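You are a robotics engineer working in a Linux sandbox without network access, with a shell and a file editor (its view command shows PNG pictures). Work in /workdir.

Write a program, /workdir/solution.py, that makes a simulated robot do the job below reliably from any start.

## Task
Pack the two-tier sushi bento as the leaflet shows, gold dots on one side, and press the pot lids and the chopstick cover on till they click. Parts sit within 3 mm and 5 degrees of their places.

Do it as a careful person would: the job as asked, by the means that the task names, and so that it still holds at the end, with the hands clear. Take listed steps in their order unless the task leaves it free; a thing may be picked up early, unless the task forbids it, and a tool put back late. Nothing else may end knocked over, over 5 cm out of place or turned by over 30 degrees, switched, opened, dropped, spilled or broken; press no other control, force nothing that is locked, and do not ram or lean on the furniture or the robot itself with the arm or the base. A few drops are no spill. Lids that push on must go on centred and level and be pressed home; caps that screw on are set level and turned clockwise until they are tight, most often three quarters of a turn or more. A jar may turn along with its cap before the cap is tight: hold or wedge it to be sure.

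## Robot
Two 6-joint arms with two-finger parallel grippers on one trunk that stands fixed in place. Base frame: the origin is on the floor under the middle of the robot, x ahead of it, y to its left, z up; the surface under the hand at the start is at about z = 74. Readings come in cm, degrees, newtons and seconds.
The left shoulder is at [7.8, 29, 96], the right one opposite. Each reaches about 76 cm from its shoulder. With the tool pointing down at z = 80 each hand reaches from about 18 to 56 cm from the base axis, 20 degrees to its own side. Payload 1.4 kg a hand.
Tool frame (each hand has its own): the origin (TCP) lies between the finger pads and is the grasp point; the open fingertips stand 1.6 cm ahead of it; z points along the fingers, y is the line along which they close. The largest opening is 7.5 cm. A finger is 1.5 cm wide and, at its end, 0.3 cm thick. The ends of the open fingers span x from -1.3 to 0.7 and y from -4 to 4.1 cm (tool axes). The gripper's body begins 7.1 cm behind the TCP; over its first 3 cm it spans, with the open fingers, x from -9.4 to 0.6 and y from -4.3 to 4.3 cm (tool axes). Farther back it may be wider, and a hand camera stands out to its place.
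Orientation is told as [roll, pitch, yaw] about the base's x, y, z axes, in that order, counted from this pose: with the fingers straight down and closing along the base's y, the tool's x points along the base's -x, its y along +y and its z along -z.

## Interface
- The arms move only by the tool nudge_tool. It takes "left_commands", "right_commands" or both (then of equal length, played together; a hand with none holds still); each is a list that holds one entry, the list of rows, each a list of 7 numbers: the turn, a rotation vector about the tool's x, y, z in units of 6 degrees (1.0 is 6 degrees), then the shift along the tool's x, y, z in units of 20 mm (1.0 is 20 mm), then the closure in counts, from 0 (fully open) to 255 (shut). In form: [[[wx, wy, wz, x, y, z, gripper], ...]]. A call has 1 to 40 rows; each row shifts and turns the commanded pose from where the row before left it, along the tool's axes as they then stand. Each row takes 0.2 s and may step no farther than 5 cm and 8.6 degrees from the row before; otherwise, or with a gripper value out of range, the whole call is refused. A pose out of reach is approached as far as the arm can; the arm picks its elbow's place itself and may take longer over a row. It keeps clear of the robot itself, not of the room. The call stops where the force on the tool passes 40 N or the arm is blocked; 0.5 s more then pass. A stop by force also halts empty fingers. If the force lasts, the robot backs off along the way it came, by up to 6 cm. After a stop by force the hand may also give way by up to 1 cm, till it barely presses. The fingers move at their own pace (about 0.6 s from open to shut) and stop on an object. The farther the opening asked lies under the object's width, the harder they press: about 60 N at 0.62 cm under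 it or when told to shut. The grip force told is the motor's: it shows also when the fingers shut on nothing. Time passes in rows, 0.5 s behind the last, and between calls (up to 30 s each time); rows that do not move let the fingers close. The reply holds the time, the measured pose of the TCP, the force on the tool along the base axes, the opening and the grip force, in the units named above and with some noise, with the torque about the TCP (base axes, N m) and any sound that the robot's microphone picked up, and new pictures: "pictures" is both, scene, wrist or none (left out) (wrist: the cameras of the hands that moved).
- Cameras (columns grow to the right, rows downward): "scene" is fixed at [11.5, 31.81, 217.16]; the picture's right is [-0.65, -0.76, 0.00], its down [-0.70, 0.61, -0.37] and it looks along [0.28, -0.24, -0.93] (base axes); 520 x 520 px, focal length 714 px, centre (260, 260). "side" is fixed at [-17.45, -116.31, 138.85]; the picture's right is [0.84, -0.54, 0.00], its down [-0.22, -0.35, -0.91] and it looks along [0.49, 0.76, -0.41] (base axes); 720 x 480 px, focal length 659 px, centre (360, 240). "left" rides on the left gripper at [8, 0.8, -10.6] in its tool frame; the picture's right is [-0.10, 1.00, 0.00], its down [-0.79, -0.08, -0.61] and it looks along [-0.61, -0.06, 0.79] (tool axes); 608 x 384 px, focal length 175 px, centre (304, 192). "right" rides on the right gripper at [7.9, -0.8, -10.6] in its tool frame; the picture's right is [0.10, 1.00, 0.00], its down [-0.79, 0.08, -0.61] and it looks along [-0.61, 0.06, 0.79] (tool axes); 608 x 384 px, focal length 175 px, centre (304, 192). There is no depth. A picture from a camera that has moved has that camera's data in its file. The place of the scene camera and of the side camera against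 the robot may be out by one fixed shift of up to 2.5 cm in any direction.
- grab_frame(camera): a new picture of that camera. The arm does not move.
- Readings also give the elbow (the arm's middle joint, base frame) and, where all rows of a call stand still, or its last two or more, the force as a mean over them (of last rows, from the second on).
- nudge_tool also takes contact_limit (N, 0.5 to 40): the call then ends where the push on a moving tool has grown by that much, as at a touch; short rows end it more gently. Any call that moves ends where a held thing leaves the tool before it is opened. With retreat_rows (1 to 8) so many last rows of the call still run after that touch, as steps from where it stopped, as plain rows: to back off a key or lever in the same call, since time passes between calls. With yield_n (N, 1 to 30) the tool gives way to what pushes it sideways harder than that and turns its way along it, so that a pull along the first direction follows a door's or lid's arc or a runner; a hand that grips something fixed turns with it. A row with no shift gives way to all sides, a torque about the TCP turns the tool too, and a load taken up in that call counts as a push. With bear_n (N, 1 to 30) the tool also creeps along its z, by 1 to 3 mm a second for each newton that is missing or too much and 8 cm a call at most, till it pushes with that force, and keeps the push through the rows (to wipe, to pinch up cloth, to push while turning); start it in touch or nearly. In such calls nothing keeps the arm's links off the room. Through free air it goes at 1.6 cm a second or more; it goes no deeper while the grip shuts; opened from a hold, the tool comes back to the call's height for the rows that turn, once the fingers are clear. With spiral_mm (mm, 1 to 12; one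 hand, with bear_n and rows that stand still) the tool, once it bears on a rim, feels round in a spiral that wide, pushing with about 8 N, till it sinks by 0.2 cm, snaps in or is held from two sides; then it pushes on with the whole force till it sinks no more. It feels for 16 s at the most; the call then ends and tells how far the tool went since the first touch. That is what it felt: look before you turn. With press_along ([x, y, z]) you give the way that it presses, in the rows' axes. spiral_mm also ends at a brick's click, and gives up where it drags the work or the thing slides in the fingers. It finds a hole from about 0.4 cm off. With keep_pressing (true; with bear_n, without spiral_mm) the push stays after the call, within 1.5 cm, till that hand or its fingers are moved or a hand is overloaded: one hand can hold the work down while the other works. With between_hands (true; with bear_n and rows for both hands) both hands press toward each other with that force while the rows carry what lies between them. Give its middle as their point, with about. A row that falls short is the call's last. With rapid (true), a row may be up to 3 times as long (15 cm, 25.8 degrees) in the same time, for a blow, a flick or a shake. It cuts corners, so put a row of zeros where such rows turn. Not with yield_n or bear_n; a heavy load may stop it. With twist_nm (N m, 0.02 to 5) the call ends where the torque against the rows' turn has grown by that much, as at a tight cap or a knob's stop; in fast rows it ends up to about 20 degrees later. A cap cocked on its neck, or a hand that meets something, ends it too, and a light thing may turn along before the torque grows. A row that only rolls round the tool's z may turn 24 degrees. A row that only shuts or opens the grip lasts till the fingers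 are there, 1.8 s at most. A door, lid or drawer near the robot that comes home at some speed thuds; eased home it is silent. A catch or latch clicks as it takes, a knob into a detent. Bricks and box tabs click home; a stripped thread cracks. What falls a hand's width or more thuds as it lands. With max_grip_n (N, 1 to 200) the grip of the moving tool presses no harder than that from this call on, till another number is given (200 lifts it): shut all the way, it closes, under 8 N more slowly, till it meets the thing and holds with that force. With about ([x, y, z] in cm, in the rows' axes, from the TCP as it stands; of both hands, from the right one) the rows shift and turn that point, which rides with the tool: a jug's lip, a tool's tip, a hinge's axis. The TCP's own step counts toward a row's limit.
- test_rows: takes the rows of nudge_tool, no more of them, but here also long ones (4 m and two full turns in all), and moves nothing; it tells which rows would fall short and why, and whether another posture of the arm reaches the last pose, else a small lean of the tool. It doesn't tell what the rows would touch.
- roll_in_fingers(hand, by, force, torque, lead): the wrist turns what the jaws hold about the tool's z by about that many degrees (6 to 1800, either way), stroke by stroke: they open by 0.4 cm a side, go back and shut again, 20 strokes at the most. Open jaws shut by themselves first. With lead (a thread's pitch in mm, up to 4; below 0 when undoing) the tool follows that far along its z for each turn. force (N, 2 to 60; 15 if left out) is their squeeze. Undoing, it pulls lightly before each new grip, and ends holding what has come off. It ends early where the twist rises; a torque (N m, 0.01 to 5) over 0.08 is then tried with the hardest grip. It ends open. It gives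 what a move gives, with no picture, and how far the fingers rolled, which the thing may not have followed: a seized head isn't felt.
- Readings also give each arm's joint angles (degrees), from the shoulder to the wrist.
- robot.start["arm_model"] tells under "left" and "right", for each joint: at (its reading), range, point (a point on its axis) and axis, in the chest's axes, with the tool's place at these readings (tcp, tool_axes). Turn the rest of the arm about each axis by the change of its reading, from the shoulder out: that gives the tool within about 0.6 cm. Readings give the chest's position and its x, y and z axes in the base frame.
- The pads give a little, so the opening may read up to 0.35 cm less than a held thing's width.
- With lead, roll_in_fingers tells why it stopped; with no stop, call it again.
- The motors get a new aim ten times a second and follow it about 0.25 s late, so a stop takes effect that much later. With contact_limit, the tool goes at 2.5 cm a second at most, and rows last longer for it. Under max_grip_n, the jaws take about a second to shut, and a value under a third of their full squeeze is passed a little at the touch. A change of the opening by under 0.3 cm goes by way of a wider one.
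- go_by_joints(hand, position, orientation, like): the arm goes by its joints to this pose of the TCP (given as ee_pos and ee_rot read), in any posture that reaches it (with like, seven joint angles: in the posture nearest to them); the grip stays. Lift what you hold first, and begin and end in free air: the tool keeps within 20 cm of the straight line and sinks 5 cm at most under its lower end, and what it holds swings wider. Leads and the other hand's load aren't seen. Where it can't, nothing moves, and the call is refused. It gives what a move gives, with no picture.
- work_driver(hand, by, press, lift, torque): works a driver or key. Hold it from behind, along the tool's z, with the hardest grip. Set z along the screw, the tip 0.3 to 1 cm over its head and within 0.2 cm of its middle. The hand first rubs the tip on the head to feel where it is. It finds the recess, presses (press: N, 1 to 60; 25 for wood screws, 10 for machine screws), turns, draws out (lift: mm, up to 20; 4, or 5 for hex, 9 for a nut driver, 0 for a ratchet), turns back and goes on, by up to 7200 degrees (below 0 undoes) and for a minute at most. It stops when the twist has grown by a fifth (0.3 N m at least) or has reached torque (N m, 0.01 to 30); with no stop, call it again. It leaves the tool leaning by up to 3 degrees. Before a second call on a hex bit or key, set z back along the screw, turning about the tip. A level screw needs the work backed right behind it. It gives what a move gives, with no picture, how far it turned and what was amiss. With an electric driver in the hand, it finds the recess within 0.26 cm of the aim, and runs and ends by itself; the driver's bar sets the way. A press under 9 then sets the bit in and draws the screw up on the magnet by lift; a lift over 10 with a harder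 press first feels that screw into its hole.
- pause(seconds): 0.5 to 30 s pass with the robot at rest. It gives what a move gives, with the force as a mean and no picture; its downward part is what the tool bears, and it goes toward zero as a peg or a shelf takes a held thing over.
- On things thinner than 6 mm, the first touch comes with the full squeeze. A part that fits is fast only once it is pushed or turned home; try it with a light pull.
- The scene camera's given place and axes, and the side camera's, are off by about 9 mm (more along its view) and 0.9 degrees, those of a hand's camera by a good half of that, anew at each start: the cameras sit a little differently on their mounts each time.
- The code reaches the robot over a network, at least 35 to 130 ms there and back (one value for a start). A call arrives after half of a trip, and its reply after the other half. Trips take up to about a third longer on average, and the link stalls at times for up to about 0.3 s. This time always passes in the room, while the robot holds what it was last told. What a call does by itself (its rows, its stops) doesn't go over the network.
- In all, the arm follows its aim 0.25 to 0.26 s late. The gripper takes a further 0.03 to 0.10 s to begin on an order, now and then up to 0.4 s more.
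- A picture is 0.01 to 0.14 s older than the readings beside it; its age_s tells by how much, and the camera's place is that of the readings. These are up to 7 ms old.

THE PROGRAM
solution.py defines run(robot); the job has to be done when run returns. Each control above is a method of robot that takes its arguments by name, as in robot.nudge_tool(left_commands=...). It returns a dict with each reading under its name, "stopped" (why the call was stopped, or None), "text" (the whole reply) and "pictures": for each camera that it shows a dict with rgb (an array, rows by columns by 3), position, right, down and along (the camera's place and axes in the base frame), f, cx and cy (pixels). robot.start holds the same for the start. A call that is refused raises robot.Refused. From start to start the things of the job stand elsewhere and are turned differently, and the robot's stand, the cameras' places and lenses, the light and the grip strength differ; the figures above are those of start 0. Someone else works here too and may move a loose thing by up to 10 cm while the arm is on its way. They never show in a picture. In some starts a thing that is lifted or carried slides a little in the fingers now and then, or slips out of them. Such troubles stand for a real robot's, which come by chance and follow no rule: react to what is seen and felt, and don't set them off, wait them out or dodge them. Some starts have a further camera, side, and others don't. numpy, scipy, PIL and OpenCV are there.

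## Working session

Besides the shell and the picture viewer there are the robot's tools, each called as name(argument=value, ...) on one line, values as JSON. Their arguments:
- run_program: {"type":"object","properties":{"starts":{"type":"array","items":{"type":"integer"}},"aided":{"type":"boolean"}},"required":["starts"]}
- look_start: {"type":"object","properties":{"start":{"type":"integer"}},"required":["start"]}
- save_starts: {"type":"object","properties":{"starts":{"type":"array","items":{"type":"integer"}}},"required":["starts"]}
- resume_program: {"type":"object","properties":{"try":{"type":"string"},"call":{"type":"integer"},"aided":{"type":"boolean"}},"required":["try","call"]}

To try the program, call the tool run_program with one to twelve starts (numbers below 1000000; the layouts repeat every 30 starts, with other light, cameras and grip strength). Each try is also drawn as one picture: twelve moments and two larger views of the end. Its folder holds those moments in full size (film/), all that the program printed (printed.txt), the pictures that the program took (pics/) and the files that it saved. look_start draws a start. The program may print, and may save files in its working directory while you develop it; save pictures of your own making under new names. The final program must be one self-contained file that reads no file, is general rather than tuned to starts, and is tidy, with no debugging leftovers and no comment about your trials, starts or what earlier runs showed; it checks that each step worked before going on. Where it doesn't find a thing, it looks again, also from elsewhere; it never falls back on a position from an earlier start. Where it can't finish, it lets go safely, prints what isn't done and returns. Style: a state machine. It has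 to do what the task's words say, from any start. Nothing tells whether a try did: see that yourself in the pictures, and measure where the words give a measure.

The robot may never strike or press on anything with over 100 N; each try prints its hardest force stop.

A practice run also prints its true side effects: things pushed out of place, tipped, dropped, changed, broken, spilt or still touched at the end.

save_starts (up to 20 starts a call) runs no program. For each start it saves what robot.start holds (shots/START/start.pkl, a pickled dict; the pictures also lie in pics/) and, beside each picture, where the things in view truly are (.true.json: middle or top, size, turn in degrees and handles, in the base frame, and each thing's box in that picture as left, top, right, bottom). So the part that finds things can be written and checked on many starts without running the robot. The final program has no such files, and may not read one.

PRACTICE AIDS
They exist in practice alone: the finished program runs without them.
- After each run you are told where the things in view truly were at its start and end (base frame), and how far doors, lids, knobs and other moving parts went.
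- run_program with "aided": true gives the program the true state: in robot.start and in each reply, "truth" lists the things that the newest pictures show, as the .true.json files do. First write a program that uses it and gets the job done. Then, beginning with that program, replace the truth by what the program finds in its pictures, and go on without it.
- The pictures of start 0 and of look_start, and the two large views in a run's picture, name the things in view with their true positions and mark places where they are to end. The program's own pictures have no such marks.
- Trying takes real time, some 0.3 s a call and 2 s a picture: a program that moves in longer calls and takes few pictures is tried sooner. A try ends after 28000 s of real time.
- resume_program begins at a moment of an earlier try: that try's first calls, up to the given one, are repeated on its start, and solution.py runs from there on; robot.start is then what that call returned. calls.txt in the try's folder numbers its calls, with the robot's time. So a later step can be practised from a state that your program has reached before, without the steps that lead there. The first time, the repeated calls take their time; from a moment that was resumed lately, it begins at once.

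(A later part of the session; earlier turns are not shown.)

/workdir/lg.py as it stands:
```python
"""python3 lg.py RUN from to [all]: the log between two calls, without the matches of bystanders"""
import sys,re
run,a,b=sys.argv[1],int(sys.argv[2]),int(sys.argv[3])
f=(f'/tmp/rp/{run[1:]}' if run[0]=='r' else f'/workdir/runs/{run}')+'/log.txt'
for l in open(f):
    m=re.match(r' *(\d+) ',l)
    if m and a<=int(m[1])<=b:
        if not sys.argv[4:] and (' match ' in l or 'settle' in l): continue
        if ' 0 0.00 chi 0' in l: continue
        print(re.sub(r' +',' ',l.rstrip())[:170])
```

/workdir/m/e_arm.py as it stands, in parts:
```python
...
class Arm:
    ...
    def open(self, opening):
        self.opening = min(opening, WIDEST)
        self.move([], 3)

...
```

View /workdir/runs/035_start58/pics/005_scene.png

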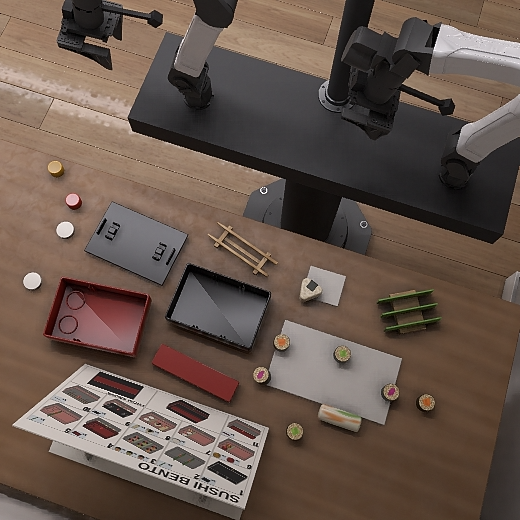

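```bash
cd /workdir && export OMP_NUM_THREADS=1 && python lg.py 035_start46 49 300 | grep -v "route\|swing\|snap" | cut -c1-150 | head -120; cat sv.py; cat /tmp/crop.py
```

```text
 49 TRUTH divider [-0.1 0.12 0.06] yaw 0.3 lean 1.6/0
 49 STATE PLAN 20 divider real 152
 49 move divider right 9.8 black tier [ -4.39 0. 2.86 0. -39.79 0. ]
 49 STATE APPROACH 20 divider real 152
 53 TRUTH divider [-0.18 0.1 0.1 ] yaw 0.6 lean 0.8/0
 55 descend 2.78 aside 0.11 held 0.19 -0.32 [-0.6, -0.8, 0.1]
 56 TRUTH divider [-0.21 0.15 0.1 ] yaw 0.6 lean 0.8/0
 57 descend 2.23 aside 0.22 held 0.12 0.06 [-3.4, -2.8, 0.3]
 58 descend 1.04 aside 0.24 held 0.03 -0.32 [2.8, 2.5, 0.3]
 59 descend 1.20 aside 0.23 held 0.13 0.46 [-2.1, -2.2, -0.2]
 60 descend 0.60 aside 0.11 held 0.21 0.47 [0.5, 0.9, 0.5]
 61 descend -0.22 aside 0.23 held 0.11 0.33 [1.0, 0.7, -0.7]
 61 STATE GRASP 20 divider real 171
 62 TRUTH divider [-0.21 0.15 0.08] yaw 0.9 lean 1.0/0
 67 width 0.21 0.3 54.2 [-0.27 -0.01 -0.23 0.11 -0.09 -0.17]
 68 rise [ 0.03 -0. 0.61]
 69 rise [-0.04 0.05 2. ]
 70 TRUTH divider [-0.17 0.25 -0.04] yaw 1.4 lean 0.8/1
 70 in hand [ 0.03 -0.01 0.17 -0.55 0.73 -0.32]
 70 STATE CARRY 20 divider real 182
 72 STATE STAND_ASKEW 20 divider real 190
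 73 ends 1 0.2 1.03 0.60 0.85/0.68
 73 TRUTH divider [0.02 0.06 0.06] yaw 1.0 lean 0.7/0 rel [ 0. -0.03 0.06]
 73 TRUTH black tier [0.02 0.09 0. ] yaw 1.0 lean 0.1/0
 73 align 5.20: 0.48 5.71 0.7
 75 descend 5.31 aside 0.06 held 0.05 0.08 [0.5, 0.3, -0.2]
 76 ends 0 -0.3 0.62 1.08 0.86/0.75
 76 TRUTH divider [0.06 0.07 0.05] yaw 0.8 lean 0.1/0 rel [ 0.06 -0. 0.05]
 76 TRUTH black tier [ 0. 0.07 -0. ] yaw 1.0 lean 0.1/0
 76 align 5.20: 0.08 5.29 0.2
 77 descend 4.47 aside 0.11 held 0.05 0.07 [0.3, -0.2, -0.4]
 78 descend 3.69 aside 0.11 held 0.10 0.02 [0.3, 0.9, 0.1]
 79 descend 2.70 aside 0.13 held 0.13 -0.20 [-0.4, 0.4, 0.8]
 80 descend 1.94 aside 0.12 held 0.13 0.02 [-0.2, -0.4, 0.3]
 81 descend 1.30 aside 0.19 held 0.18 0.17 [0.3, 0.7, 0.7]
 82 descend 0.35 aside 0.11 held 0.09 0.01 [-0.3, -0.1, -0.5]
 83 TRUTH divider [0.12 0.12 0.04] yaw 0.4 lean 0.1/0 rel [0.14 0.05 0.04]
 83 TRUTH black tier [-0.02 0.07 -0. ] yaw 1.1 lean 0.1/0
 85 descend 0.30 aside 0.02 held 0.02 0.00 [-1.0, 0.4, -0.4]
 86 TRUTH divider [0.15 0.13 0.05] yaw 0.3 lean 0.1/0 rel [0.16 0.06 0.05]
 86 TRUTH black tier [-0.02 0.07 -0. ] yaw 1.1 lean 0.1/0
 86 STATE TURN_ACROSS 20 divider real 214
 88 ends 1 -2.5 0.52 0.52 0.52/0.78
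 88 TRUTH divider [0.07 0.16 0.03] yaw 1.1 lean 0.1/0 rel [0.1 0.1 0.03]
 88 TRUTH black tier [-0.03 0.06 0. ] yaw 1.0 lean 0.1/0
 91 TRUTH divider [0.12 0.13 0.06] yaw 1.1 lean 0.4/1 rel [0.14 0.05 0.06]
 91 TRUTH black tier [-0.01 0.08 -0. ] yaw 1.1 lean 0.1/0
 93 TRUTH divider [0.15 0.08 0.01] yaw 0.6 lean 0.4/0 rel [ 0.16 -0.02 0.02]
 93 TRUTH black tier [-0.01 0.11 -0.01] yaw 1.0 lean 0.1/0
 93 across 0.0850251094362875
 93 STATE SET_DOWN 20 divider real 226
 94 TRUTH divider [0.17 0.1 0.02] yaw 0.6 lean 0.4/0 rel [ 0.16 -0.02 0.02]
 94 TRUTH black tier [ 0.01 0.11 -0.01] yaw 1.0 lean 0.1/0
 94 align 3.30: 0.18 3.37 0.6
 96 TRUTH divider [0.14 0.11 0.03] yaw 0.8 lean 0.5/0 rel [0.12 0. 0.03]
 96 TRUTH black tier [ 0.02 0.11 -0.01] yaw 0.9 lean 0.2/0
 96 align 3.30: 0.04 3.18 0.4
 97 descend 2.86 aside 0.10 held 0.15 0.05 [-0.2, -1.1, 0.5]
 98 descend 2.66 aside 0.03 held 0.05 0.07 [-0.4, -0.4, 0.9]
 99 descend 1.97 aside 0.12 held 0.10 -0.01 [0.3, 1.0, 0.0]
 100 descend 1.33 aside 0.03 held 0.02 -0.04 [-0.6, 0.1, 0.6]
 101 descend 0.69 aside 0.07 held 0.07 -0.04 [0.7, 0.7, 0.2]
 102 descend 0.15 aside 0.08 held 0.07 0.06 [-0.1, 0.3, -0.3]
 103 descend -0.06 aside 0.08 held 0.07 0.46 [-2.0, 0.0, 4.7]
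 104 descend -0.15 aside 0.05 held 0.21 1.03 [-5.1, -0.8, 10.3]
 106 TRUTH divider [0.26 0.08 0.01] yaw 0.9 lean 0.4/0 rel [ 0.24 -0.01 0.01]
 106 TRUTH black tier [ 0.02 0.09 -0.01] yaw 1.0 lean 0.2/0
 106 seated? [0. 0. 0.] [ 0.12 0.12 0.07 0.15 -0.49 -0.19] 0
 106 STATE RELEASE 20 divider real 244
 109 rise [ 0.14 -0.01 0.89]
 110 rise [-0.07 0.03 2.05]
 111 STATE CHECK 20 divider real 249
 113 TRUTH black tier [ 0.06 0.12 -0.01] yaw 0.0 lean 0.2/0 rel [-0.12 0.08 -0.13]
 113 TRUTH divider [0.18 0.04 0.12] yaw 0.5 lean 0.4/0
 113 CHECK divider [ 0.16 0.07 0.08 0.38 -0.06 -0.54]
 113 flat [0. 0.06] 0.06 0.5
 113 TRUTH divider [0.02 0.03 0.05] yaw 0.5 lean 0.2/0 rel [-0.03 -0.09 0.05]
 113 TRUTH black tier [ 0.06 0.12 -0.01] yaw 0.0 lean 0.2/0
 113 STATE CHOOSE 20 divider real 252
 113 STATE LOCATE 20 divider real 252
 116 TRUTH divider [-0.2 0.18 0.03] yaw 0.9 lean 0.6/0
 116 STATE PLAN 20 divider real 261
 116 move divider right 5.6 black tier [ -4.33 0. 2.9 0. -32.83 0. ]
 116 STATE APPROACH 20 divider real 261
 120 TRUTH divider [-0.21 0.23 0.03] yaw 0.8 lean 0.5/0
 122 descend 2.98 aside 0.10 held 0.03 -0.19 [0.3, 0.0, 0.9]
 123 descend 2.76 aside 0.08 held 0.05 -0.03 [-0.4, -0.8, -0.7]
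 124 TRUTH divider [-0.23 0.3 0.04] yaw 0.5 lean 0.7/0
 126 descend 2.07 aside 0.08 held 0.08 -0.03 [-0.4, -0.2, -0.2]
 127 descend 1.74 aside 0.03 held 0.09 0.14 [-0.5, -0.6, 0.2]
 128 descend 1.01 aside 0.05 held 0.06 0.05 [-0.3, 0.6, 0.2]
 129 descend 0.43 aside 0.12 held 0.07 0.02 [1.0, 0.4, 0.1]
 130 descend 0.03 aside 0.01 held 0.01 0.02 [-0.3, 0.0, -0.4]
 130 STATE GRASP 20 divider real 280
 131 TRUTH divider [-0.25 0.32 0.03] yaw 0.5 lean 0.7/0
 132 width 0.21 0.3 54.2 [ 0.22 0.11 0.17 0.21 0.22 -0.1 ]
 133 rise [0.06 0.02 0.94]
 134 rise [0.07 0.04 2.29]
 135 TRUTH divider [-0.17 0.35 -0.05] yaw 0.4 lean 0.9/0
 135 in hand [-0.23 0. -0.16 0. -0.23 -0.03]
 135 STATE CARRY 20 divider real 288
 137 STATE STAND_ASKEW 20 divider real 293
 138 TRUTH divider [0.13 0.18 0.02] yaw 0.5 lean 0.4/1 rel [0.09 0.03 0.02]
 138 TRUTH black tier [ 0.04 0.15 -0. ] yaw -0.1 lean 0.2/0
 138 align 5.20: 0.41 5.77 0.6
 140 descend 5.28 aside 0.09 held 0.10 -0.08 [-0.8, 0.9, -0.7]
 141 TRUTH divider [ 0.16 0.13 -0. ] yaw -0.7 lean 0.2/1 rel [ 0.13 -0.01 0. ]
 141 TRUTH black tier [ 0.04 0.15 -0. ] yaw -0.0 lean 0.2/0
 141 align 5.20: 0.10 5.35 0.7
 142 descend 4.51 aside 0.12 held 0.04 -0.11 [-0.5, 0.5, -0.6]
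 143 descend 3.72 aside 0.05 held 0.03 0.03 [0.4, 0.3, 0.1]
 144 descend 2.94 aside 0.07 held 0.06 0.02 [0.1, -0.3, 0.5]
 145 descend 2.13 aside 0.07 held 0.09 -0.01 [-0.4, -0.3, 0.0]
 146 descend 1.31 aside 0.03 held 0.03 -0.03 [0.1, -0.7, -0.1]
 147 descend 0.46 aside 0.06 held 0.06 -0.05 [-1.7, -0.6, -0.5]
 148 descend 0.12 aside 0.12 held 0.12 -0.10 [-0.7, -1.2, -0.1]
 149 TRUTH divider [ 0.12 0.13 -0.06] yaw -0.1 lean 0.8/1 rel [ 0.12 -0.03 -0.06]
 149 TRUTH black tier [-0. 0.16 -0. ] yaw 1.1 lean 0.2/0
 151 TRUTH divider [ 0.25 0.2 -0.05] yaw -0.2 lean 0.2/0 rel [ 0.25 0.04 -0.05]
 151 TRUTH black tier [-0. 0.16 -0. ] yaw 1.1 lean 0.2/0
import sys,cv2,numpy as np
from util import grid
run=sys.argv[1]; ims=[cv2.imread((f'/tmp/rp/{run[1:]}' if run[0]=='r' else f'/workdir/runs/{run}')+f'/s{int(n):03d}.jpg')[...,::-1] for n in sys.argv[2:]]
grid("a",ims,1 if len(ims)<2 else 2 if len(ims)<7 else 3,1 if len(ims)<2 else .7 if len(ims)<7 else .5)
import sys,pickle,glob,os,numpy as np,cv2
from PIL import Image
from util import grid
def pic(run,call):
    L=pickle.load(open(f'/workdir/runs/{run}/replies.pkl','rb')); cnt={}
    for n,a,o in L:
        for c,p in o['pictures'].items():
            k=cnt.get(c,0); cnt[c]=k+1
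            if o['call']==call:
                F=sorted(glob.glob(f'/workdir/runs/{run}/pics/*_{c}.png'),key=lambda f:int(os.path.basename(f).split('_')[0]))
                return np.array(Image.open(F[k]))[...,:3]
if __name__=='__main__':
    ims=[]
    for a in sys.argv[1:]:
        r,c=a.split(':'); im=pic(r,int(c)); ims.append(cv2.resize(im[90:290,204:404],None,fx=2.2,fy=2.2,interpolation=cv2.INTER_CUBIC))
    grid('a',ims,3,1)
```

```bash
cd /workdir && export OMP_NUM_THREADS=1 && python lg.py 035_start46 151 300 | grep -v "route\|swing\|snap\|ends\|rise" | cut -c1-130 | head -75
```

```text
 151 TRUTH divider [ 0.25 0.2 -0.05] yaw -0.2 lean 0.2/0 rel [ 0.25 0.04 -0.05]
 151 TRUTH black tier [-0. 0.16 -0. ] yaw 1.1 lean 0.2/0
 151 STATE TURN_ACROSS 20 divider real 313
 153 TRUTH divider [0.49 0.31 1.36] yaw -0.3 lean 0.1/19 rel [0.46 0.17 1.36]
 153 TRUTH black tier [0.03 0.14 0. ] yaw 1.0 lean 0.2/0
 155 TRUTH divider [0.55 0.26 1.39] yaw -0.6 lean 0.0/19 rel [0.52 0.11 1.38]
 155 TRUTH black tier [0.02 0.15 0.01] yaw 0.9 lean 0.2/0
 161 TRUTH divider [0.62 0.08 1.32] yaw -0.6 lean 0.7/19 rel [ 0.6 -0.06 1.32]
 161 TRUTH black tier [0.02 0.14 0.01] yaw 0.7 lean 0.2/0
 161 across 0.08263854497948842
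 161 STATE SET_DOWN 20 divider real 329
 162 TRUTH divider [0.63 0.09 1.32] yaw -0.6 lean 0.8/19 rel [ 0.62 -0.05 1.31]
 162 TRUTH black tier [0.02 0.14 0.01] yaw 0.6 lean 0.2/0
 162 align 3.30: 0.52 3.26 1.2
 171 TRUTH divider [0.57 0.21 1.3 ] yaw -0.2 lean 0.5/19 rel [ 0.66 -0.12 1.3 ]
 171 TRUTH black tier [-0.09 0.32 0.01] yaw 0.4 lean 0.2/0
 171 seated? [0. 0. 0.] [ 0.16 0.43 3.44 0.33 -0.53 0.36] 0
 172 TRUTH divider [0.57 0.21 1.3 ] yaw -0.2 lean 0.5/19 rel [ 0.66 -0.11 1.3 ]
 172 TRUTH black tier [-0.09 0.32 0.01] yaw 0.4 lean 0.2/0
 172 align 3.30: 0.47 3.44 0.8
 180 TRUTH divider [0.54 0.31 1.34] yaw -0.1 lean 0.4/19 rel [0.64 0.02 1.33]
 180 TRUTH black tier [-0.1 0.29 0.01] yaw 0.2 lean 0.2/0
 180 seated? [0. 0. 0.] [ 0.01 0.48 3.38 0.32 -0.24 0.7 ] 0
 181 TRUTH divider [1.03 0.36 1.38] yaw -0.3 lean 0.5/19 rel [1.13 0.07 1.37]
 181 TRUTH black tier [-0.1 0.29 0.01] yaw 0.0 lean 0.2/0
 181 align 3.30: 0.63 3.42 0.8
 188 TRUTH divider [1.01 0.38 1.32] yaw 0.1 lean 0.3/18 rel [1.13 0.09 1.32]
 188 TRUTH black tier [-0.12 0.29 0.01] yaw -0.1 lean 0.2/0
 188 align 3.30: 0.10 3.36 0.5
 191 descend 3.30 aside 0.06 held 0.51 0.62 [-0.5, -0.6, 0.5]
 192 descend 3.22 aside 0.19 held 0.62 0.80 [-0.7, 0.7, 0.8]
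 193 descend 3.17 aside 0.32 held 0.79 0.94 [-1.4, -0.2, 1.8]
 194 descend 3.15 aside 0.33 held 1.09 1.22 [-2.0, -0.2, 4.1]
 196 TRUTH divider [0.96 0.27 1.38] yaw -0.1 lean 0.7/18 rel [ 1.09 -0. 1.37]
 196 TRUTH black tier [-0.13 0.27 0.01] yaw -0.1 lean 0.2/0
 196 seated? [0. 0.12 0. ] [ 0.36 0.34 3.32 0.25 -0.76 0.01] 0
 197 TRUTH divider [0.97 0.27 1.37] yaw -0.1 lean 0.7/18 rel [ 1.11 -0. 1.36]
 197 TRUTH black tier [-0.14 0.27 0.01] yaw -0.1 lean 0.2/0
 197 align 3.30: 0.60 3.31 0.8
 200 TRUTH divider [0.95 0.34 1.34] yaw -0.8 lean 0.3/19 rel [1.09 0.1 1.33]
 200 TRUTH black tier [-0.14 0.25 0.01] yaw -0.2 lean 0.2/0
 200 align 3.30: 0.28 3.38 0.4
 202 TRUTH divider [1.02 0.26 1.33] yaw 0.1 lean 0.3/19 rel [1.15 0.03 1.32]
 202 TRUTH black tier [-0.13 0.23 0.01] yaw -0.2 lean 0.2/0
 202 align 3.30: 0.10 3.37 0.4
 209 descend 3.25 aside 0.17 held 0.32 0.41 [-0.7, 0.4, 0.0]
 210 descend 3.19 aside 0.30 held 0.49 0.57 [-1.6, -0.2, 2.8]
 211 descend 3.18 aside 0.33 held 0.72 0.84 [-0.1, -1.0, 3.7]
 213 TRUTH divider [1.02 0.26 1.38] yaw -0.2 lean 0.8/18 rel [1.14 0.04 1.37]
 213 TRUTH black tier [-0.13 0.23 0.01] yaw -0.3 lean 0.2/0
 213 seated? [ 0. -0.12 0. ] [ 0.39 -0.02 3.32 0.28 -0.85 0.1 ] 0
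 214 TRUTH divider [1.02 0.27 1.28] yaw -0.2 lean 0.8/18 rel [1.14 0.04 1.28]
 214 TRUTH black tier [-0.12 0.22 0.01] yaw -0.3 lean 0.2/0
 214 align 3.30: 0.39 3.32 1.2
 217 TRUTH divider [1.05 0.27 1.33] yaw -0.2 lean 0.4/19 rel [1.17 0.06 1.33]
 217 TRUTH black tier [-0.12 0.21 0.01] yaw -0.3 lean 0.2/0
 217 align 3.30: 0.12 3.37 0.4
 222 descend 3.30 aside 0.04 held 0.34 0.49 [1.3, -0.5, 0.8]
 223 descend 3.21 aside 0.18 held 0.47 0.68 [-0.5, -0.6, 2.6]
 224 descend 3.16 aside 0.30 held 0.77 0.94 [-0.4, -1.1, 3.1]
 225 descend 3.13 aside 0.31 held 1.02 1.19 [-0.4, -0.8, 3.8]
 226 descend 3.10 aside 0.30 held 1.29 1.45 [-0.2, -0.5, 6.2]
 228 TRUTH divider [1.03 0.28 1.35] yaw -0.4 lean 0.7/18 rel [1.15 0.07 1.35]
 228 TRUTH black tier [-0.12 0.21 0.01] yaw 0.6 lean 0.2/0
 228 seated? [0. 0. 0.99] [ 0.39 0.12 3.29 0.16 -0.84 1.07] 0
 229 TRUTH divider [1.03 0.29 1.36] yaw -0.4 lean 0.7/18 rel [1.15 0.08 1.35]
 229 TRUTH black tier [-0.11 0.21 0.01] yaw 0.5 lean 0.2/0
 229 align 3.30: 0.41 3.30 2.3
 233 TRUTH divider [1.05 0.27 1.31] yaw -0.6 lean 0.6/19 rel [1.13 0.05 1.3 ]
 233 TRUTH black tier [-0.09 0.21 0.01] yaw 0.6 lean 0.2/0
 233 align 3.30: 0.05 3.35 0.5
 234 descend 3.28 aside 0.13 held 0.47 0.51 [0.1, -0.3, 1.3]
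 235 descend 3.26 aside 0.19 held 0.64 0.79 [0.2, -0.8, 1.5]
 236 descend 3.21 aside 0.23 held 0.82 1.04 [0.2, 0.1, 3.1]
 237 descend 3.19 aside 0.30 held 1.13 1.32 [0.2, 0.5, 4.9]
```

```bash
cd /workdir && for s in 59 34; do echo == $s; grep -n "TROUBLE" runs/035_start$s/log.txt | cut -c1-140 | tail -14; done; for s in 30 33 36 39 41 47 48 49; do echo == $s; grep "TROUBLE" runs/035_start$s/log.txt | cut -c1-110; done
```

```text
== 59
1424: 468 TROUBLE the left arm stopped: stopped in row 7 (left hand): the held thing left the tool; the commanded pose is now the measured o
4081:1310 TROUBLE the right arm stopped: stopped in row 14 (right hand): the held thing left the tool; the commanded pose is now the measure
4315:1394 TROUBLE the fingers met something on their way to the chopstick
4343:1404 TROUBLE the chopstick is out of reach
4367:1411 TROUBLE the chopstick is out of reach
4391:1418 TROUBLE the chopstick is out of reach
4415:1425 TROUBLE the chopstick is out of reach
4439:1432 TROUBLE the chopstick is out of reach
4463:1439 TROUBLE the chopstick is out of reach
4487:1446 TROUBLE the chopstick is out of reach
4511:1453 TROUBLE the chopstick is out of reach
== 34
3240: 985 TROUBLE the divider does not go in
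6309:1909 TROUBLE the chopstick cover is not where it was
6967:2091 TROUBLE the chopstick cover does not come nearer
7147:2134 TROUBLE the chopstick cover is out of reach
7179:2141 TROUBLE the chopstick cover is out of reach
7211:2148 TROUBLE the chopstick cover is out of reach
7243:2155 TROUBLE the chopstick cover is out of reach
7275:2162 TROUBLE the chopstick cover is out of reach
7307:2169 TROUBLE the chopstick cover is out of reach
7339:2176 TROUBLE the chopstick cover is out of reach
== 30
2309 TROUBLE the chopstick cover does not come nearer
== 33
== 36
 756 TROUBLE the left arm stopped: stopped in row 8 (left hand): the held thing left the tool; the commanded p
== 39
1562 TROUBLE the fingers missed the rice paper roll
1695 TROUBLE the right arm stopped: stopped in row 4 (right hand): the held thing left the tool; the commanded
== 41
== 47
1194 TROUBLE the chilli pot does not go in
== 48
1951 TROUBLE the right arm stopped: stopped in row 7 (right hand): the held thing left the tool; the commanded
2257 TROUBLE the chopstick cover does not come nearer
2311 TROUBLE the chopstick cover does not come nearer
== 49
```

```bash
cd /workdir && export OMP_NUM_THREADS=1 && python lg.py 035_start46 148 156 all | cut -c1-130 | head -40;  python lg.py 035_start46 290 480 | grep "STATE\|TROUBLE\|TRUTH\|align" | cut -c1-110 | awk 'NR<60'
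```

```text
 148 descend 0.12 aside 0.12 held 0.12 -0.10 [-0.7, -1.2, -0.1]
 149 match black tier 107 0.96 chi 1 blur 2.5 [-0.06 -0. -0. 0.08 -0.11 0.34]
 149 match red tier 8 0.88 chi 0 blur 0.6 [ 0.01 -0.01 -0.02 -0.04 -0. -0.03]
 149 match divider 27 0.65 chi 0 blur 0.8 [-0. -0. 0. -0.04 0.06 -0.05]
 149 match chopstick 102 0.26 chi 1 blur 15.1 [-0.42 0.07 0.06 -0.6 -0.02 -0.8 ]
 149 match chopstick 54 0.95 chi 4 blur 1.6 [-0.06 0.06 -0.03 0.42 0.05 -0.19]
 149 snap 41 ['divider', 'black tier'] [None, True]
 149 TRUTH divider [ 0.12 0.13 -0.06] yaw -0.1 lean 0.8/1 rel [ 0.12 -0.03 -0.06]
 149 TRUTH black tier [-0. 0.16 -0. ] yaw 1.1 lean 0.2/0
 151 TRUTH divider [ 0.25 0.2 -0.05] yaw -0.2 lean 0.2/0 rel [ 0.25 0.04 -0.05]
 151 TRUTH black tier [-0. 0.16 -0. ] yaw 1.1 lean 0.2/0
 151 STATE TURN_ACROSS 20 divider real 313
 151 settle [ 1.81 -0.1 2.76 0.18 0. 0.29] [ 0.16 0.06 -0.04]
 152 settle [-0.16 0.02 0. 0.2 -0.2 0.07] [0.35 0.06 0.55]
 153 match divider 14 1.00 chi 1 blur 4.0 [ 0.47 0. 0.03 0.02 0.35 -0.31]
 153 match black tier 119 0.94 chi 1 blur 2.2 [-0.12 0.04 0.03 0.12 -0.01 0.02]
 153 match red tier 29 0.59 chi 0 blur 0.6 [ 0.04 -0.03 -0.01 -0.01 0. -0.08]
 153 match chopstick cover 38 0.97 chi 1 blur 0.7 [ 0.1 -0.01 -0.02 0.04 0.1 0.07]
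 153 match divider 47 0.99 chi 0 blur 0.7 [ 0. -0. 0. -0. 0.02 -0.06]
 153 match chopstick 74 0.45 chi 0 blur 11.3 [-0.15 -0. 0.02 -0.18 0.06 0.23]
 153 match chopstick 32 0.97 chi 1 blur 1.1 [-0.02 -0.04 0.01 0.02 0. -0.06]
 153 snap 42 ['divider', 'black tier'] [None, True]
 153 TRUTH divider [0.49 0.31 1.36] yaw -0.3 lean 0.1/19 rel [0.46 0.17 1.36]
 153 TRUTH black tier [0.03 0.14 0. ] yaw 1.0 lean 0.2/0
 153 settle [ -0.41 -0.51 0.15 -7.86 -0.06 -12.38] [0.35 0.08 0.52]
 154 settle [-0.05 -0.07 -0.01 -0.15 -0.21 -0.46] [0.22 0.12 0.38]
 155 match divider 14 0.98 chi 1 blur 4.0 [ 0.46 -0. 0.03 0.03 0.34 -0.3 ]
 155 match black tier 113 0.94 chi 1 blur 2.2 [-0.07 0.02 0.01 0.08 0.04 -0.13]
 155 match lid 5 0.23 chi 0 blur 1.0 [ 0. -0.01 0. -0.01 0. 0.01]
 155 match red tier 35 0.96 chi 0 blur 0.6 [ 0.01 -0.01 0.02 0.03 -0.02 -0.01]
 155 match divider 38 0.85 chi 0 blur 0.6 [ 0.01 0.01 0. -0.04 0.06 0.12]
 155 match avocado maki 37 0.88 chi 3 blur 6.5 [ 0.08 0.28 -0.48 0.41 1.75 -0.49]
 155 match chopstick 96 0.60 chi 7 blur 11.6 [ 1.88 0. 0.02 0.37 -0.63 0.7 ]
 155 snap 43 ['divider', 'black tier'] [None, True]
 155 TRUTH divider [0.55 0.26 1.39] yaw -0.6 lean 0.0/19 rel [0.52 0.11 1.38]
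 155 TRUTH black tier [0.02 0.15 0.01] yaw 0.9 lean 0.2/0
 155 settle [ -0.17 -0.52 0.08 -8.26 -0.03 -13.04] [0.23 0.1 0.39]
 156 settle [-0.06 0.3 -0.01 -0.89 0.08 -0.42] [ 0.12 -0.26 -0.11]
 294 TRUTH divider [1.07 0.2 1.38] yaw -0.5 lean 0.7/18 rel [1.14 0.07 1.37]
 294 TRUTH black tier [-0.07 0.13 0.01] yaw 0.4 lean 0.2/0
 294 TROUBLE the divider does not go in
 294 STATE RECOVER 20 divider real 500
 301 TRUTH black tier [-0.01 0.11 0.01] yaw 0.8 lean 0.2/0
 301 STATE CARRY 20 divider real 526
 302 STATE STAND_ASKEW 20 divider real 529
 303 TRUTH divider [0.94 0.55 1.38] yaw -0.7 lean 0.1/19 rel [0.91 0.47 1.37]
 303 TRUTH black tier [0.03 0.08 0.01] yaw 0.7 lean 0.2/0
 303 align 5.20: 0.23 5.72 0.4
 305 TRUTH divider [0.96 0.56 1.35] yaw -0.6 lean 0.6/19 rel [0.93 0.5 1.34]
 305 TRUTH black tier [0.03 0.07 0.01] yaw 0.9 lean 0.2/0
 305 align 5.20: 0.11 5.09 0.7
 311 TRUTH divider [0.87 0.51 1.39] yaw -1.0 lean 0.4/19 rel [0.81 0.49 1.38]
 311 TRUTH black tier [0.06 0.03 0.01] yaw 0.6 lean 0.2/0
 314 TRUTH divider [0.94 0.48 1.45] yaw -1.1 lean 0.5/18 rel [0.88 0.45 1.44]
 314 TRUTH black tier [0.05 0.03 0.01] yaw 0.7 lean 0.2/0
 314 align 5.20: 0.78 4.78 0.5
 316 TRUTH divider [0.88 0.57 1.46] yaw -0.4 lean 0.3/19 rel [0.82 0.53 1.44]
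 316 TRUTH black tier [0.06 0.03 0.01] yaw 0.7 lean 0.2/0
 316 align 5.20: 0.30 5.19 0.3
 323 TRUTH divider [0.9 0.48 1.42] yaw -0.4 lean 0.5/18 rel [0.82 0.46 1.4 ]
 323 TRUTH black tier [0.08 0.02 0.01] yaw 0.4 lean 0.2/0
 326 TRUTH divider [0.92 0.54 1.45] yaw -0.4 lean 0.5/19 rel [0.83 0.51 1.43]
 326 TRUTH black tier [0.08 0.03 0.01] yaw 0.4 lean 0.2/0
 326 align 5.20: 1.64 4.57 0.4
 329 TRUTH divider [0.94 0.48 1.37] yaw -0.8 lean 0.2/19 rel [0.85 0.45 1.35]
 329 TRUTH black tier [0.09 0.03 0.01] yaw 0.7 lean 0.2/0
 329 align 5.20: 0.07 5.30 0.4
 335 TRUTH divider [0.89 0.48 1.4 ] yaw -0.2 lean 2.1/17 rel [0.8 0.45 1.38]
 335 TRUTH black tier [0.08 0.03 0.01] yaw 0.6 lean 0.2/0
 337 TROUBLE the divider does not go into the black tier
 337 STATE RECOVER 20 divider real 571
 344 TRUTH black tier [0.1 0.06 0.01] yaw 0.7 lean 0.1/0
 344 STATE CARRY 20 divider real 592
 345 STATE STAND_ASKEW 20 divider real 595
 346 TRUTH divider [0.97 0.54 1.34] yaw -0.1 lean 0.5/19 rel [0.87 0.46 1.33]
 346 TRUTH black tier [0.1 0.07 0.01] yaw 0.6 lean 0.1/0
 346 align 5.20: 0.43 5.57 0.8
 349 TRUTH divider [0.97 0.57 1.38] yaw -0.4 lean 0.3/19 rel [0.87 0.5 1.37]
 349 TRUTH black tier [0.1 0.06 0.01] yaw 0.4 lean 0.1/0
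 349 align 5.20: 0.15 5.31 0.3
 355 TRUTH divider [0.85 0.51 1.41] yaw -0.5 lean 1.0/18 rel [0.74 0.46 1.4 ]
 355 TRUTH black tier [0.11 0.05 0.01] yaw 0.4 lean 0.1/0
 358 TRUTH divider [0.85 0.47 1.46] yaw -0.9 lean 1.2/17 rel [0.74 0.44 1.44]
 358 TRUTH black tier [0.11 0.04 0.01] yaw 0.3 lean 0.1/0
 358 align 5.20: 0.59 4.78 1.2
 360 TRUTH divider [0.92 0.55 1.44] yaw -0.5 lean 0.3/19 rel [0.81 0.5 1.42]
 360 TRUTH black tier [0.11 0.04 0.02] yaw 0.4 lean 0.1/0
 360 align 5.20: 0.02 5.27 0.2
 366 TRUTH divider [0.85 0.47 1.42] yaw -0.7 lean 0.8/18 rel [0.84 0.42 1.4 ]
 366 TRUTH black tier [0.01 0.05 0.02] yaw 0.3 lean 0.1/0
 369 TRUTH divider [0.88 0.48 1.42] yaw -0.7 lean 1.0/18 rel [0.86 0.43 1.41]
 369 TRUTH black tier [0.02 0.06 0.02] yaw 0.3 lean 0.1/0
 369 align 5.20: 2.00 4.75 1.0
 372 TRUTH divider [0.91 0.47 1.4 ] yaw -0.7 lean 0.2/19 rel [0.88 0.42 1.39]
 372 TRUTH black tier [0.04 0.05 0.02] yaw 0.3 lean 0.1/0
 372 align 5.20: 0.04 5.33 0.1
 379 TRUTH divider [0.85 0.52 1.4 ] yaw -0.6 lean 1.8/17 rel [0.83 0.46 1.39]
```

```bash
cd /workdir && export OMP_NUM_THREADS=1 && python lg.py 035_start59 1296 1412 | grep -v "route\|snap\|rise\|descend" | cut -c1-130 | head -70
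```

```text
1299 STATE GRASP 20 lid real 1646
1300 TRUTH lid [ 0.08 -0.26 0.04] yaw 0.1 lean 0.1/0
1305 width 3.93 4.0 42.7 [-0.03 0.03 -0.02 -0.09 -0. 0.11]
1308 TRUTH lid [ 0.03 -0.11 0.07] yaw 0.0 lean 0.1/0
1308 in hand [ 0.04 -0.01 0.02 -0.01 0.01 -0.13]
1308 STATE CARRY 20 lid real 1657
1310 REPLY stopped in row 14 (right hand): the held thing left the tool; the commanded pose is now the measured one [] {'stopped i
1310 TROUBLE the right arm stopped: stopped in row 14 (right hand): the held thing left the tool; the commanded pose is now the me
1310 STATE RECOVER 20 lid real 1662
1312 swing right 12 [-10.85 49.32 56.96 70.12 0.51 0.15] lead [ 0.1 0.08 -0.34]
1313 TRUTH lid [ 8.87 -0.26 -0.55] yaw 8.3 lean 0.0/3
1314 swing right 13 [-28.49 42.51 71.25 63.64 0.35 1.09] lead [ 0.14 -0.1 0.52]
1315 TRUTH lid [ 0.63 0.2 -0.64] yaw -1.1 lean 1.1/3
1315 STATE PLAN 20 lid real 1672
1315 move lid right 2.8 red tier [ 8.9 -0.05 2.8 3.91 -3.91 89.47]
1315 STATE APPROACH 20 lid real 1672
1316 swing right 19 [-16.63 37.64 82.76 55.09 4.68 60.16] lead [-0.07 0.24 -0.11]
1317 TRUTH lid [ 0.07 -0.23 -0.19] yaw 0.2 lean 3.7/3
1320 TRUTH lid [ 0.08 -0.25 -0.22] yaw 0.2 lean 4.0/3
1325 STATE GRASP 20 lid real 1683
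1326 TRUTH lid [-0. -0.27 -0.25] yaw 0.2 lean 4.3/4
1335 width 0.35 0.3 55.1 [-0.03 -0.03 -0.15 0.23 -0.17 0.03]
1338 TRUTH lid [ 0.04 -0.21 -0.07] yaw 0.3 lean 2.0/2
1338 in hand [-0.11 0.03 0.06 0.53 2.26 -0.28]
1338 STATE CARRY 20 lid real 1699
1340 swing right 15 [ 0.44 33.78 61.72 74.79 1.11 -0.53] lead [0.15 0.42 0.69]
1340 STATE SET_DOWN 20 lid real 1707
1341 TRUTH lid [ 0.17 -0.07 0.08] yaw -0.4 lean 2.0/2 rel [-0.01 0.12 -0. ]
1341 TRUTH red tier [ 0.18 -0.19 0.08] yaw -0.1 lean 0.2/0
1341 align 1.10: 0.61 6.25 1.9
1349 TRUTH lid [ 0.21 -0.19 0.09] yaw -0.2 lean 0.3/0 rel [ 0.04 -0. 0.02]
1349 TRUTH red tier [ 0.18 -0.18 0.08] yaw -0.1 lean 0.2/0
1349 align 1.10: 0.11 2.97 0.1
1357 TRUTH lid [ 0.21 -0.12 0.06] yaw -0.2 lean 0.2/0 rel [ 0.04 0.05 -0.02]
1357 TRUTH red tier [ 0.18 -0.17 0.08] yaw -0.2 lean 0.2/0
1357 align 1.10: 0.06 1.03 0.0
1364 TRUTH lid [0.15 0. 0.04] yaw -0.1 lean 0.3/0 rel [-0.03 0.17 -0.04]
1364 TRUTH red tier [ 0.17 -0.17 0.08] yaw -0.1 lean 0.2/0
1364 seated? [0. 0. 0.] [-0.08 0.07 0.01 0.41 0.15 0.02] 0
1364 STATE RELEASE 20 lid real 1735
1369 STATE CHECK 20 lid real 1750
1370 swing right 11 [13.36 37.21 58.48 69.11 1.56 -0.16] lead [0.06 0.1 0.14]
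1371 TRUTH red tier [ 0.16 -0.17 0.08] yaw -0.0 lean 0.2/0 rel [ 0. -0.09 0.01]
1371 TRUTH lid [ 0.16 -0.08 0.07] yaw -0.1 lean 0.5/0
1371 CHECK lid [-0.1 0.1 -0.06 0.43 0.44 -0.11]
1371 flat [-0.1 0.09] 0.13 0.5
1371 TRUTH lid [ 0.15 -0.08 0.12] yaw -0.2 lean 0.4/0 rel [-0.01 0.09 0.04]
1371 TRUTH red tier [ 0.16 -0.17 0.08] yaw -0.0 lean 0.2/0
1371 STATE CHOOSE 20 lid real 1761
1371 STATE LOCATE 20 chopstick real 1761
1372 swing right 14 [ 15.72 2.3 123.9 26.68 1.22 -0.55] lead [ 0.08 0.07 -0.09]
1373 ends 1 0.7 1.59 1.49 1.58/2.09
1373 STATE PLAN 20 chopstick real 1772
1374 swing right 26 [-84.78 -19.83 105.54 84.38 -0.3 -0.02] lead [0.01 0.06 0.29]
1375 swing left 23 [-84.44 -19.63 104.32 84.91 -0.28 0.13] lead [-0.12 0.31 -0.19]
1376 move chopstick right 9.8 lid [ 0.95 0. 1.55 0. -4.97 0. ]
1376 STATE APPROACH 20 chopstick real 1845
1377 swing left 23 [ -1.48 -24.69 64.78 80.72 1.87 0.4 ] lead [0.07 0.15 0.22]
1378 swing right 24 [ 7.5 8.1 109.71 54.02 -6.43 -97.74] lead [0.03 0.04 0.03]
1379 ends 1 1.0 2.51 1.67 2.01/1.91
1394 TROUBLE the fingers met something on their way to the chopstick
1394 STATE RECOVER 20 chopstick real 1886
1396 swing right 24 [-84.46 -19.67 105.42 84.45 -0.59 -0.53] lead [-0.05 0.08 0.28]
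1397 swing left 23 [-84.42 -19.56 104.42 84.85 -0.14 0.31] lead [-0.15 0.3 -0.13]
1398 STATE CHOOSE 20 chopstick real 1895
1398 STATE LOCATE 20 chopstick real 1895
1399 swing left 23 [ -1.46 -24.52 64.62 80.72 1.81 0.54] lead [-0. 0.17 0.19]
1400 swing right 27 [10.51 26.06 79.95 71.09 1.4 0.09] lead [0.2 0.13 0.25]
1401 ends 1 -0.1 2.23 1.61 1.96/2.15
1401 STATE PLAN 20 chopstick real 1903
```

```bash
cd /workdir && export OMP_NUM_THREADS=1 && python lg.py 035_start34 1880 2140 | grep "STATE\|TROUBLE\|drag\|move\|found" | cut -c1-150 | head -70
```

```text
1887 dragged [ 0.18 -0.19 -1.4 ] [ 0.22 -0.15 -0. ] [-0.6, 2.0, 1.8]
1889 dragged [-0.02 -0.28 -1.45] [ 0.22 -0.11 -0. ] [0.0, 1.5, 0.5]
1891 dragged [ 0.01 -0.09 -1.43] [ 0.1 0.05 -0. ] [0.6, 0.0, 0.1]
1893 dragged [-0.1 -0.4 -1.44] [ 0.07 0.12 -0. ] [-0.8, 0.6, 0.3]
1895 dragged [-0.17 -0.12 -1.51] [-0.01 -0.02 -0. ] [-1.1, 1.2, 1.8]
1902 STATE PLAN 20 chopstick cover real 2771
1905 STATE DRAW_NEARER 20 chopstick cover real 2785
1905 drag 13 [-6.16 80.64 19.95 63.44 54.08 29.26] [-0.92 -9.62 2.99] [ -9.5 -21.3 0. ]
1909 TROUBLE the chopstick cover is not where it was
1909 STATE RECOVER 20 chopstick cover real 2842
1913 STATE CHOOSE 20 chopstick cover real 2850
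1913 STATE LOCATE 20 chopstick cover real 2850
1916 STATE PLAN 20 chopstick cover real 2856
1919 STATE DRAW_NEARER 20 chopstick cover real 2867
1919 drag 13 [-6.25 77.59 26.17 60.47 54.14 29.51] [-0.91 -9.62 2.99] [ -9.63 -23.26 0. ]
1946 dragged [ 0.15 -0.43 -1.49] [ 0.02 0.06 -0. ] [-4.9, 1.1, 2.7]
1952 STATE PLAN 20 chopstick cover real 2939
1955 STATE DRAW_NEARER 20 chopstick cover real 2951
1955 drag 12 [ -3.26 60.91 53.91 45.83 12. -72.54] [-1.09 -8.65 3.51] [ -8.98 -19.33 0. ]
1974 dragged [-0.64 0.63 -1.99] [0. 0. 0.] [0.3, 2.8, 3.1]
1976 dragged [-0.67 1.21 -1.99] [0. 0. 0.] [-0.3, 3.1, 2.4]
1978 dragged [-0.72 1.49 -1.99] [0. 0. 0.] [0.2, 3.1, 3.5]
1980 dragged [-0.76 1.07 -1.99] [0. 0. 0.] [-1.4, 3.0, 3.1]
1987 STATE PLAN 20 chopstick cover real 3025
1990 STATE DRAW_NEARER 20 chopstick cover real 3038
1990 drag 13 [-6.16 79.1 23.1 61.91 54.13 29.37] [-0.91 -9.62 2.99] [ -9.63 -23.26 0. ]
2010 dragged [-0.61 -0.82 -1.46] [ 0. 0. -0.] [1.6, 0.6, 1.2]
2017 STATE PLAN 20 chopstick cover real 3116
2020 STATE DRAW_NEARER 20 chopstick cover real 3129
2020 drag 12 [ -3.82 60.73 54.31 45.61 11.98 -72.58] [-1.05 -8.64 3.51] [ -8.98 -19.33 0. ]
2039 dragged [-0.61 0.56 -2.02] [0. 0. 0.] [0.6, 2.0, 2.7]
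2041 dragged [-0.59 0.79 -1.99] [0. 0. 0.] [0.2, 2.2, 2.1]
2043 dragged [-0.57 1.01 -1.99] [0. 0. 0.] [1.1, 2.4, 1.3]
2050 STATE PLAN 20 chopstick cover real 3202
2053 STATE DRAW_NEARER 20 chopstick cover real 3216
2053 drag 13 [-6.19 79.15 23.03 61.89 54.13 29.32] [-0.89 -9.62 2.99] [ -9.63 -23.26 0. ]
2078 dragged [-0.87 -0.29 -1.3 ] [0.05 3.88 0. ] [-1.8, 0.5, 3.5]
2080 dragged [-1.03 0.3 -1.47] [ 0.12 0.56 -0. ] [0.6, 1.4, 1.6]
2082 dragged [-1.08 0.44 -1.48] [ 0.2 0.36 -0. ] [-0.3, 2.6, 1.2]
2084 dragged [-1.11 0.72 -1.47] [ 0.24 0.17 -0. ] [-0.5, 1.2, 1.3]
2091 TROUBLE the chopstick cover does not come nearer
2091 STATE RECOVER 20 chopstick cover real 3306
2094 STATE CHOOSE 20 chopstick cover real 3313
2094 STATE LOCATE 20 chopstick cover real 3313
2097 STATE PLAN 20 chopstick cover real 3320
2100 STATE DRAW_NEARER 20 chopstick cover real 3332
2100 drag 13 [-6.25 77.54 26.39 60.18 54.15 29.36] [-0.89 -9.62 2.99] [ -9.63 -23.26 0. ]
2121 dragged [-2.09 1.35 -1.54] [0. 0. 0.] [1.6, 2.1, 2.5]
2131 STATE PLAN 20 chopstick cover real 3442
2134 STATE DRAW_NEARER 20 chopstick cover real 3455
2134 TROUBLE the chopstick cover is out of reach
2134 STATE RECOVER 20 chopstick cover real 3455
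2135 STATE CHOOSE 20 chopstick cover real 3457
2135 STATE LOCATE 20 chopstick cover real 3457
2138 STATE PLAN 20 chopstick cover real 3463
```

```bash
cd /workdir && export OMP_NUM_THREADS=1 && python lg.py 035_start34 1830 1895 | grep "STATE\|TROUBLE\|drag\|move\|found" | cut -c1-150 | head -30; python lg.py 035_start34 1905 2135 | grep "snap" | cut -c1-100 | awk 'NR%2==0' | head -30; python lg.py 035_start59 1371 1405 all | grep "snap\|descend\|chopstick " | cut -c1-130; python -c "
from PIL import Image
im=Image.open('runs/035_start34/film.png'); print(im.size)"; ls runs/035_start34/film | head -20
```

```text
1836 STATE CARRY 20 chopstick real 2636
1837 STATE SET_DOWN 20 chopstick real 2640
1854 STATE RELEASE 20 chopstick real 2658
1858 STATE CHECK 20 chopstick real 2661
1860 STATE CHOOSE 20 chopstick real 2664
1860 STATE LOCATE 20 chopstick cover real 2664
1862 STATE PLAN 20 chopstick cover real 2666
1865 STATE DRAW_NEARER 20 chopstick cover real 2681
1865 drag 13 [-6.22 76.81 27.72 59.7 54.11 29.51] [-0.91 -9.62 2.99] [ -9.64 -23.25 0. ]
1887 dragged [ 0.18 -0.19 -1.4 ] [ 0.22 -0.15 -0. ] [-0.6, 2.0, 1.8]
1889 dragged [-0.02 -0.28 -1.45] [ 0.22 -0.11 -0. ] [0.0, 1.5, 0.5]
1891 dragged [ 0.01 -0.09 -1.43] [ 0.1 0.05 -0. ] [0.6, 0.0, 0.1]
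1893 dragged [-0.1 -0.4 -1.44] [ 0.07 0.12 -0. ] [-0.8, 0.6, 0.3]
1895 dragged [-0.17 -0.12 -1.51] [-0.01 -0.02 -0. ] [-1.1, 1.2, 1.8]
1916 snap 357 ['chopstick cover'] [True]
1934 snap 359 ['chopstick cover'] [True]
1952 snap 361 ['chopstick cover'] [True]
1965 snap 363 ['chopstick cover'] [True]
1976 snap 365 ['chopstick cover'] [None]
1980 snap 367 ['chopstick cover'] [False]
1994 snap 369 ['chopstick cover'] [True]
2010 snap 371 ['chopstick cover'] [False]
2024 snap 373 ['chopstick cover'] [True]
2039 snap 375 ['chopstick cover'] [None]
2043 snap 377 ['chopstick cover'] [False]
2057 snap 379 ['chopstick cover'] [True]
2078 snap 381 ['chopstick cover'] [True]
2082 snap 383 ['chopstick cover'] [True]
2091 snap 385 ['chopstick cover'] [True]
2104 snap 387 ['chopstick cover'] [True]
2121 snap 389 ['chopstick cover'] [False]
2129 snap 391 ['chopstick cover'] [None]
1371 snap 269 ['red tier', 'lid'] [True, True]
1371 STATE LOCATE 20 chopstick real 1761
1373 match chopstick 110 0.22 chi 0 blur 1.8 [ 0.03 0.06 0.02 0.08 -0.05 0.07]
1373 match chopstick 110 0.27 chi 1 blur 4.4 [-0.06 0.45 0.21 0.11 -0.15 -0.07]
1373 match chopstick 106 0.88 chi 3 blur 13.6 [ 0.84 2.17 0.33 -1.54 -2.25 0.86]
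1373 match chopstick 120 0.25 chi 0 blur 0.9 [-0.01 -0.04 -0. -0.07 0.04 -0.07]
1373 snap 270 ['chopstick'] [True]
1373 STATE PLAN 20 chopstick real 1772
1376 move chopstick right 9.8 lid [ 0.95 0. 1.55 0. -4.97 0. ]
1376 STATE APPROACH 20 chopstick real 1845
1379 match chopstick 94 0.80 chi 12 blur 3.6 [-0.09 1.16 -0.46 1.74 2.04 1.76]
1379 match chopstick 92 0.21 chi 1 blur 0.8 [ 0.01 0.06 -0.02 0.07 -0.02 0.03]
1379 snap 271 ['chopstick'] [True]
1382 descend 9.62 aside 0.02 held 0.07 -0.01 [0.3, -0.4, 0.1]
1383 descend 9.02 aside 0.04 held 0.03 -0.01 [-0.6, 0.5, 0.9]
1384 descend 8.11 aside 0.12 held 0.12 -0.30 [-1.8, -0.3, 0.2]
1385 descend 7.81 aside 0.16 held 0.17 0.30 [-0.8, 0.4, 0.4]
1386 descend 7.12 aside 0.05 held 0.14 0.21 [0.5, -0.4, 0.1]
1387 descend 6.43 aside 0.19 held 0.17 -0.10 [0.0, 0.7, 0.7]
1388 descend 6.01 aside 0.19 held 0.19 0.19 [-0.4, 0.0, 0.6]
1389 descend 5.23 aside 0.17 held 0.02 0.01 [-1.6, 0.7, -0.6]
1390 descend 4.67 aside 0.05 held 0.06 0.03 [-0.4, 0.1, 0.1]
1391 descend 4.21 aside 0.10 held 0.10 0.14 [0.1, 0.2, 0.3]
1392 descend 3.72 aside 0.08 held 0.18 0.26 [-0.2, -1.2, 4.1]
1393 descend 3.69 aside 0.13 held 0.29 0.84 [-2.0, -0.1, 5.0]
1394 STATE RECOVER 20 chopstick real 1886
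1398 match chopstick cover 80 0.99 chi 1 blur 0.8 [ 0.02 -0. 0.14 -0.14 -0.09 -0.12]
1398 STATE CHOOSE 20 chopstick real 1895
1398 STATE LOCATE 20 chopstick real 1895
1401 match chopstick 88 1.00 chi 2 blur 1.8 [ 0.4 0. -0.02 -0.48 -0.16 0.17]
1401 match chopstick 91 0.16 chi 1 blur 0.7 [-0.01 0.05 -0.02 0.07 0.01 -0.05]
1401 snap 272 ['chopstick'] [True]
1401 STATE PLAN 20 chopstick real 1903
1404 STATE DRAW_NEARER 20 chopstick real 1996
1404 TROUBLE the chopstick is out of reach
1404 STATE RECOVER 20 chopstick real 1997
1405 match chopstick cover 80 0.99 chi 1 blur 0.7 [ 0.01 -0. 0.07 -0.08 -0.04 -0.07]
1405 STATE CHOOSE 20 chopstick real 2040
1405 STATE LOCATE 20 chopstick real 2040
(1280, 1000)
00_0s.png
01_142s.png
02_696s.png
03_1235s.png
04_1876s.png
05_2659s.png
06_3293s.png
07_3997s.png
08_4039s.png
09_4102s.png
10_4171s.png
11_4218s.png
```

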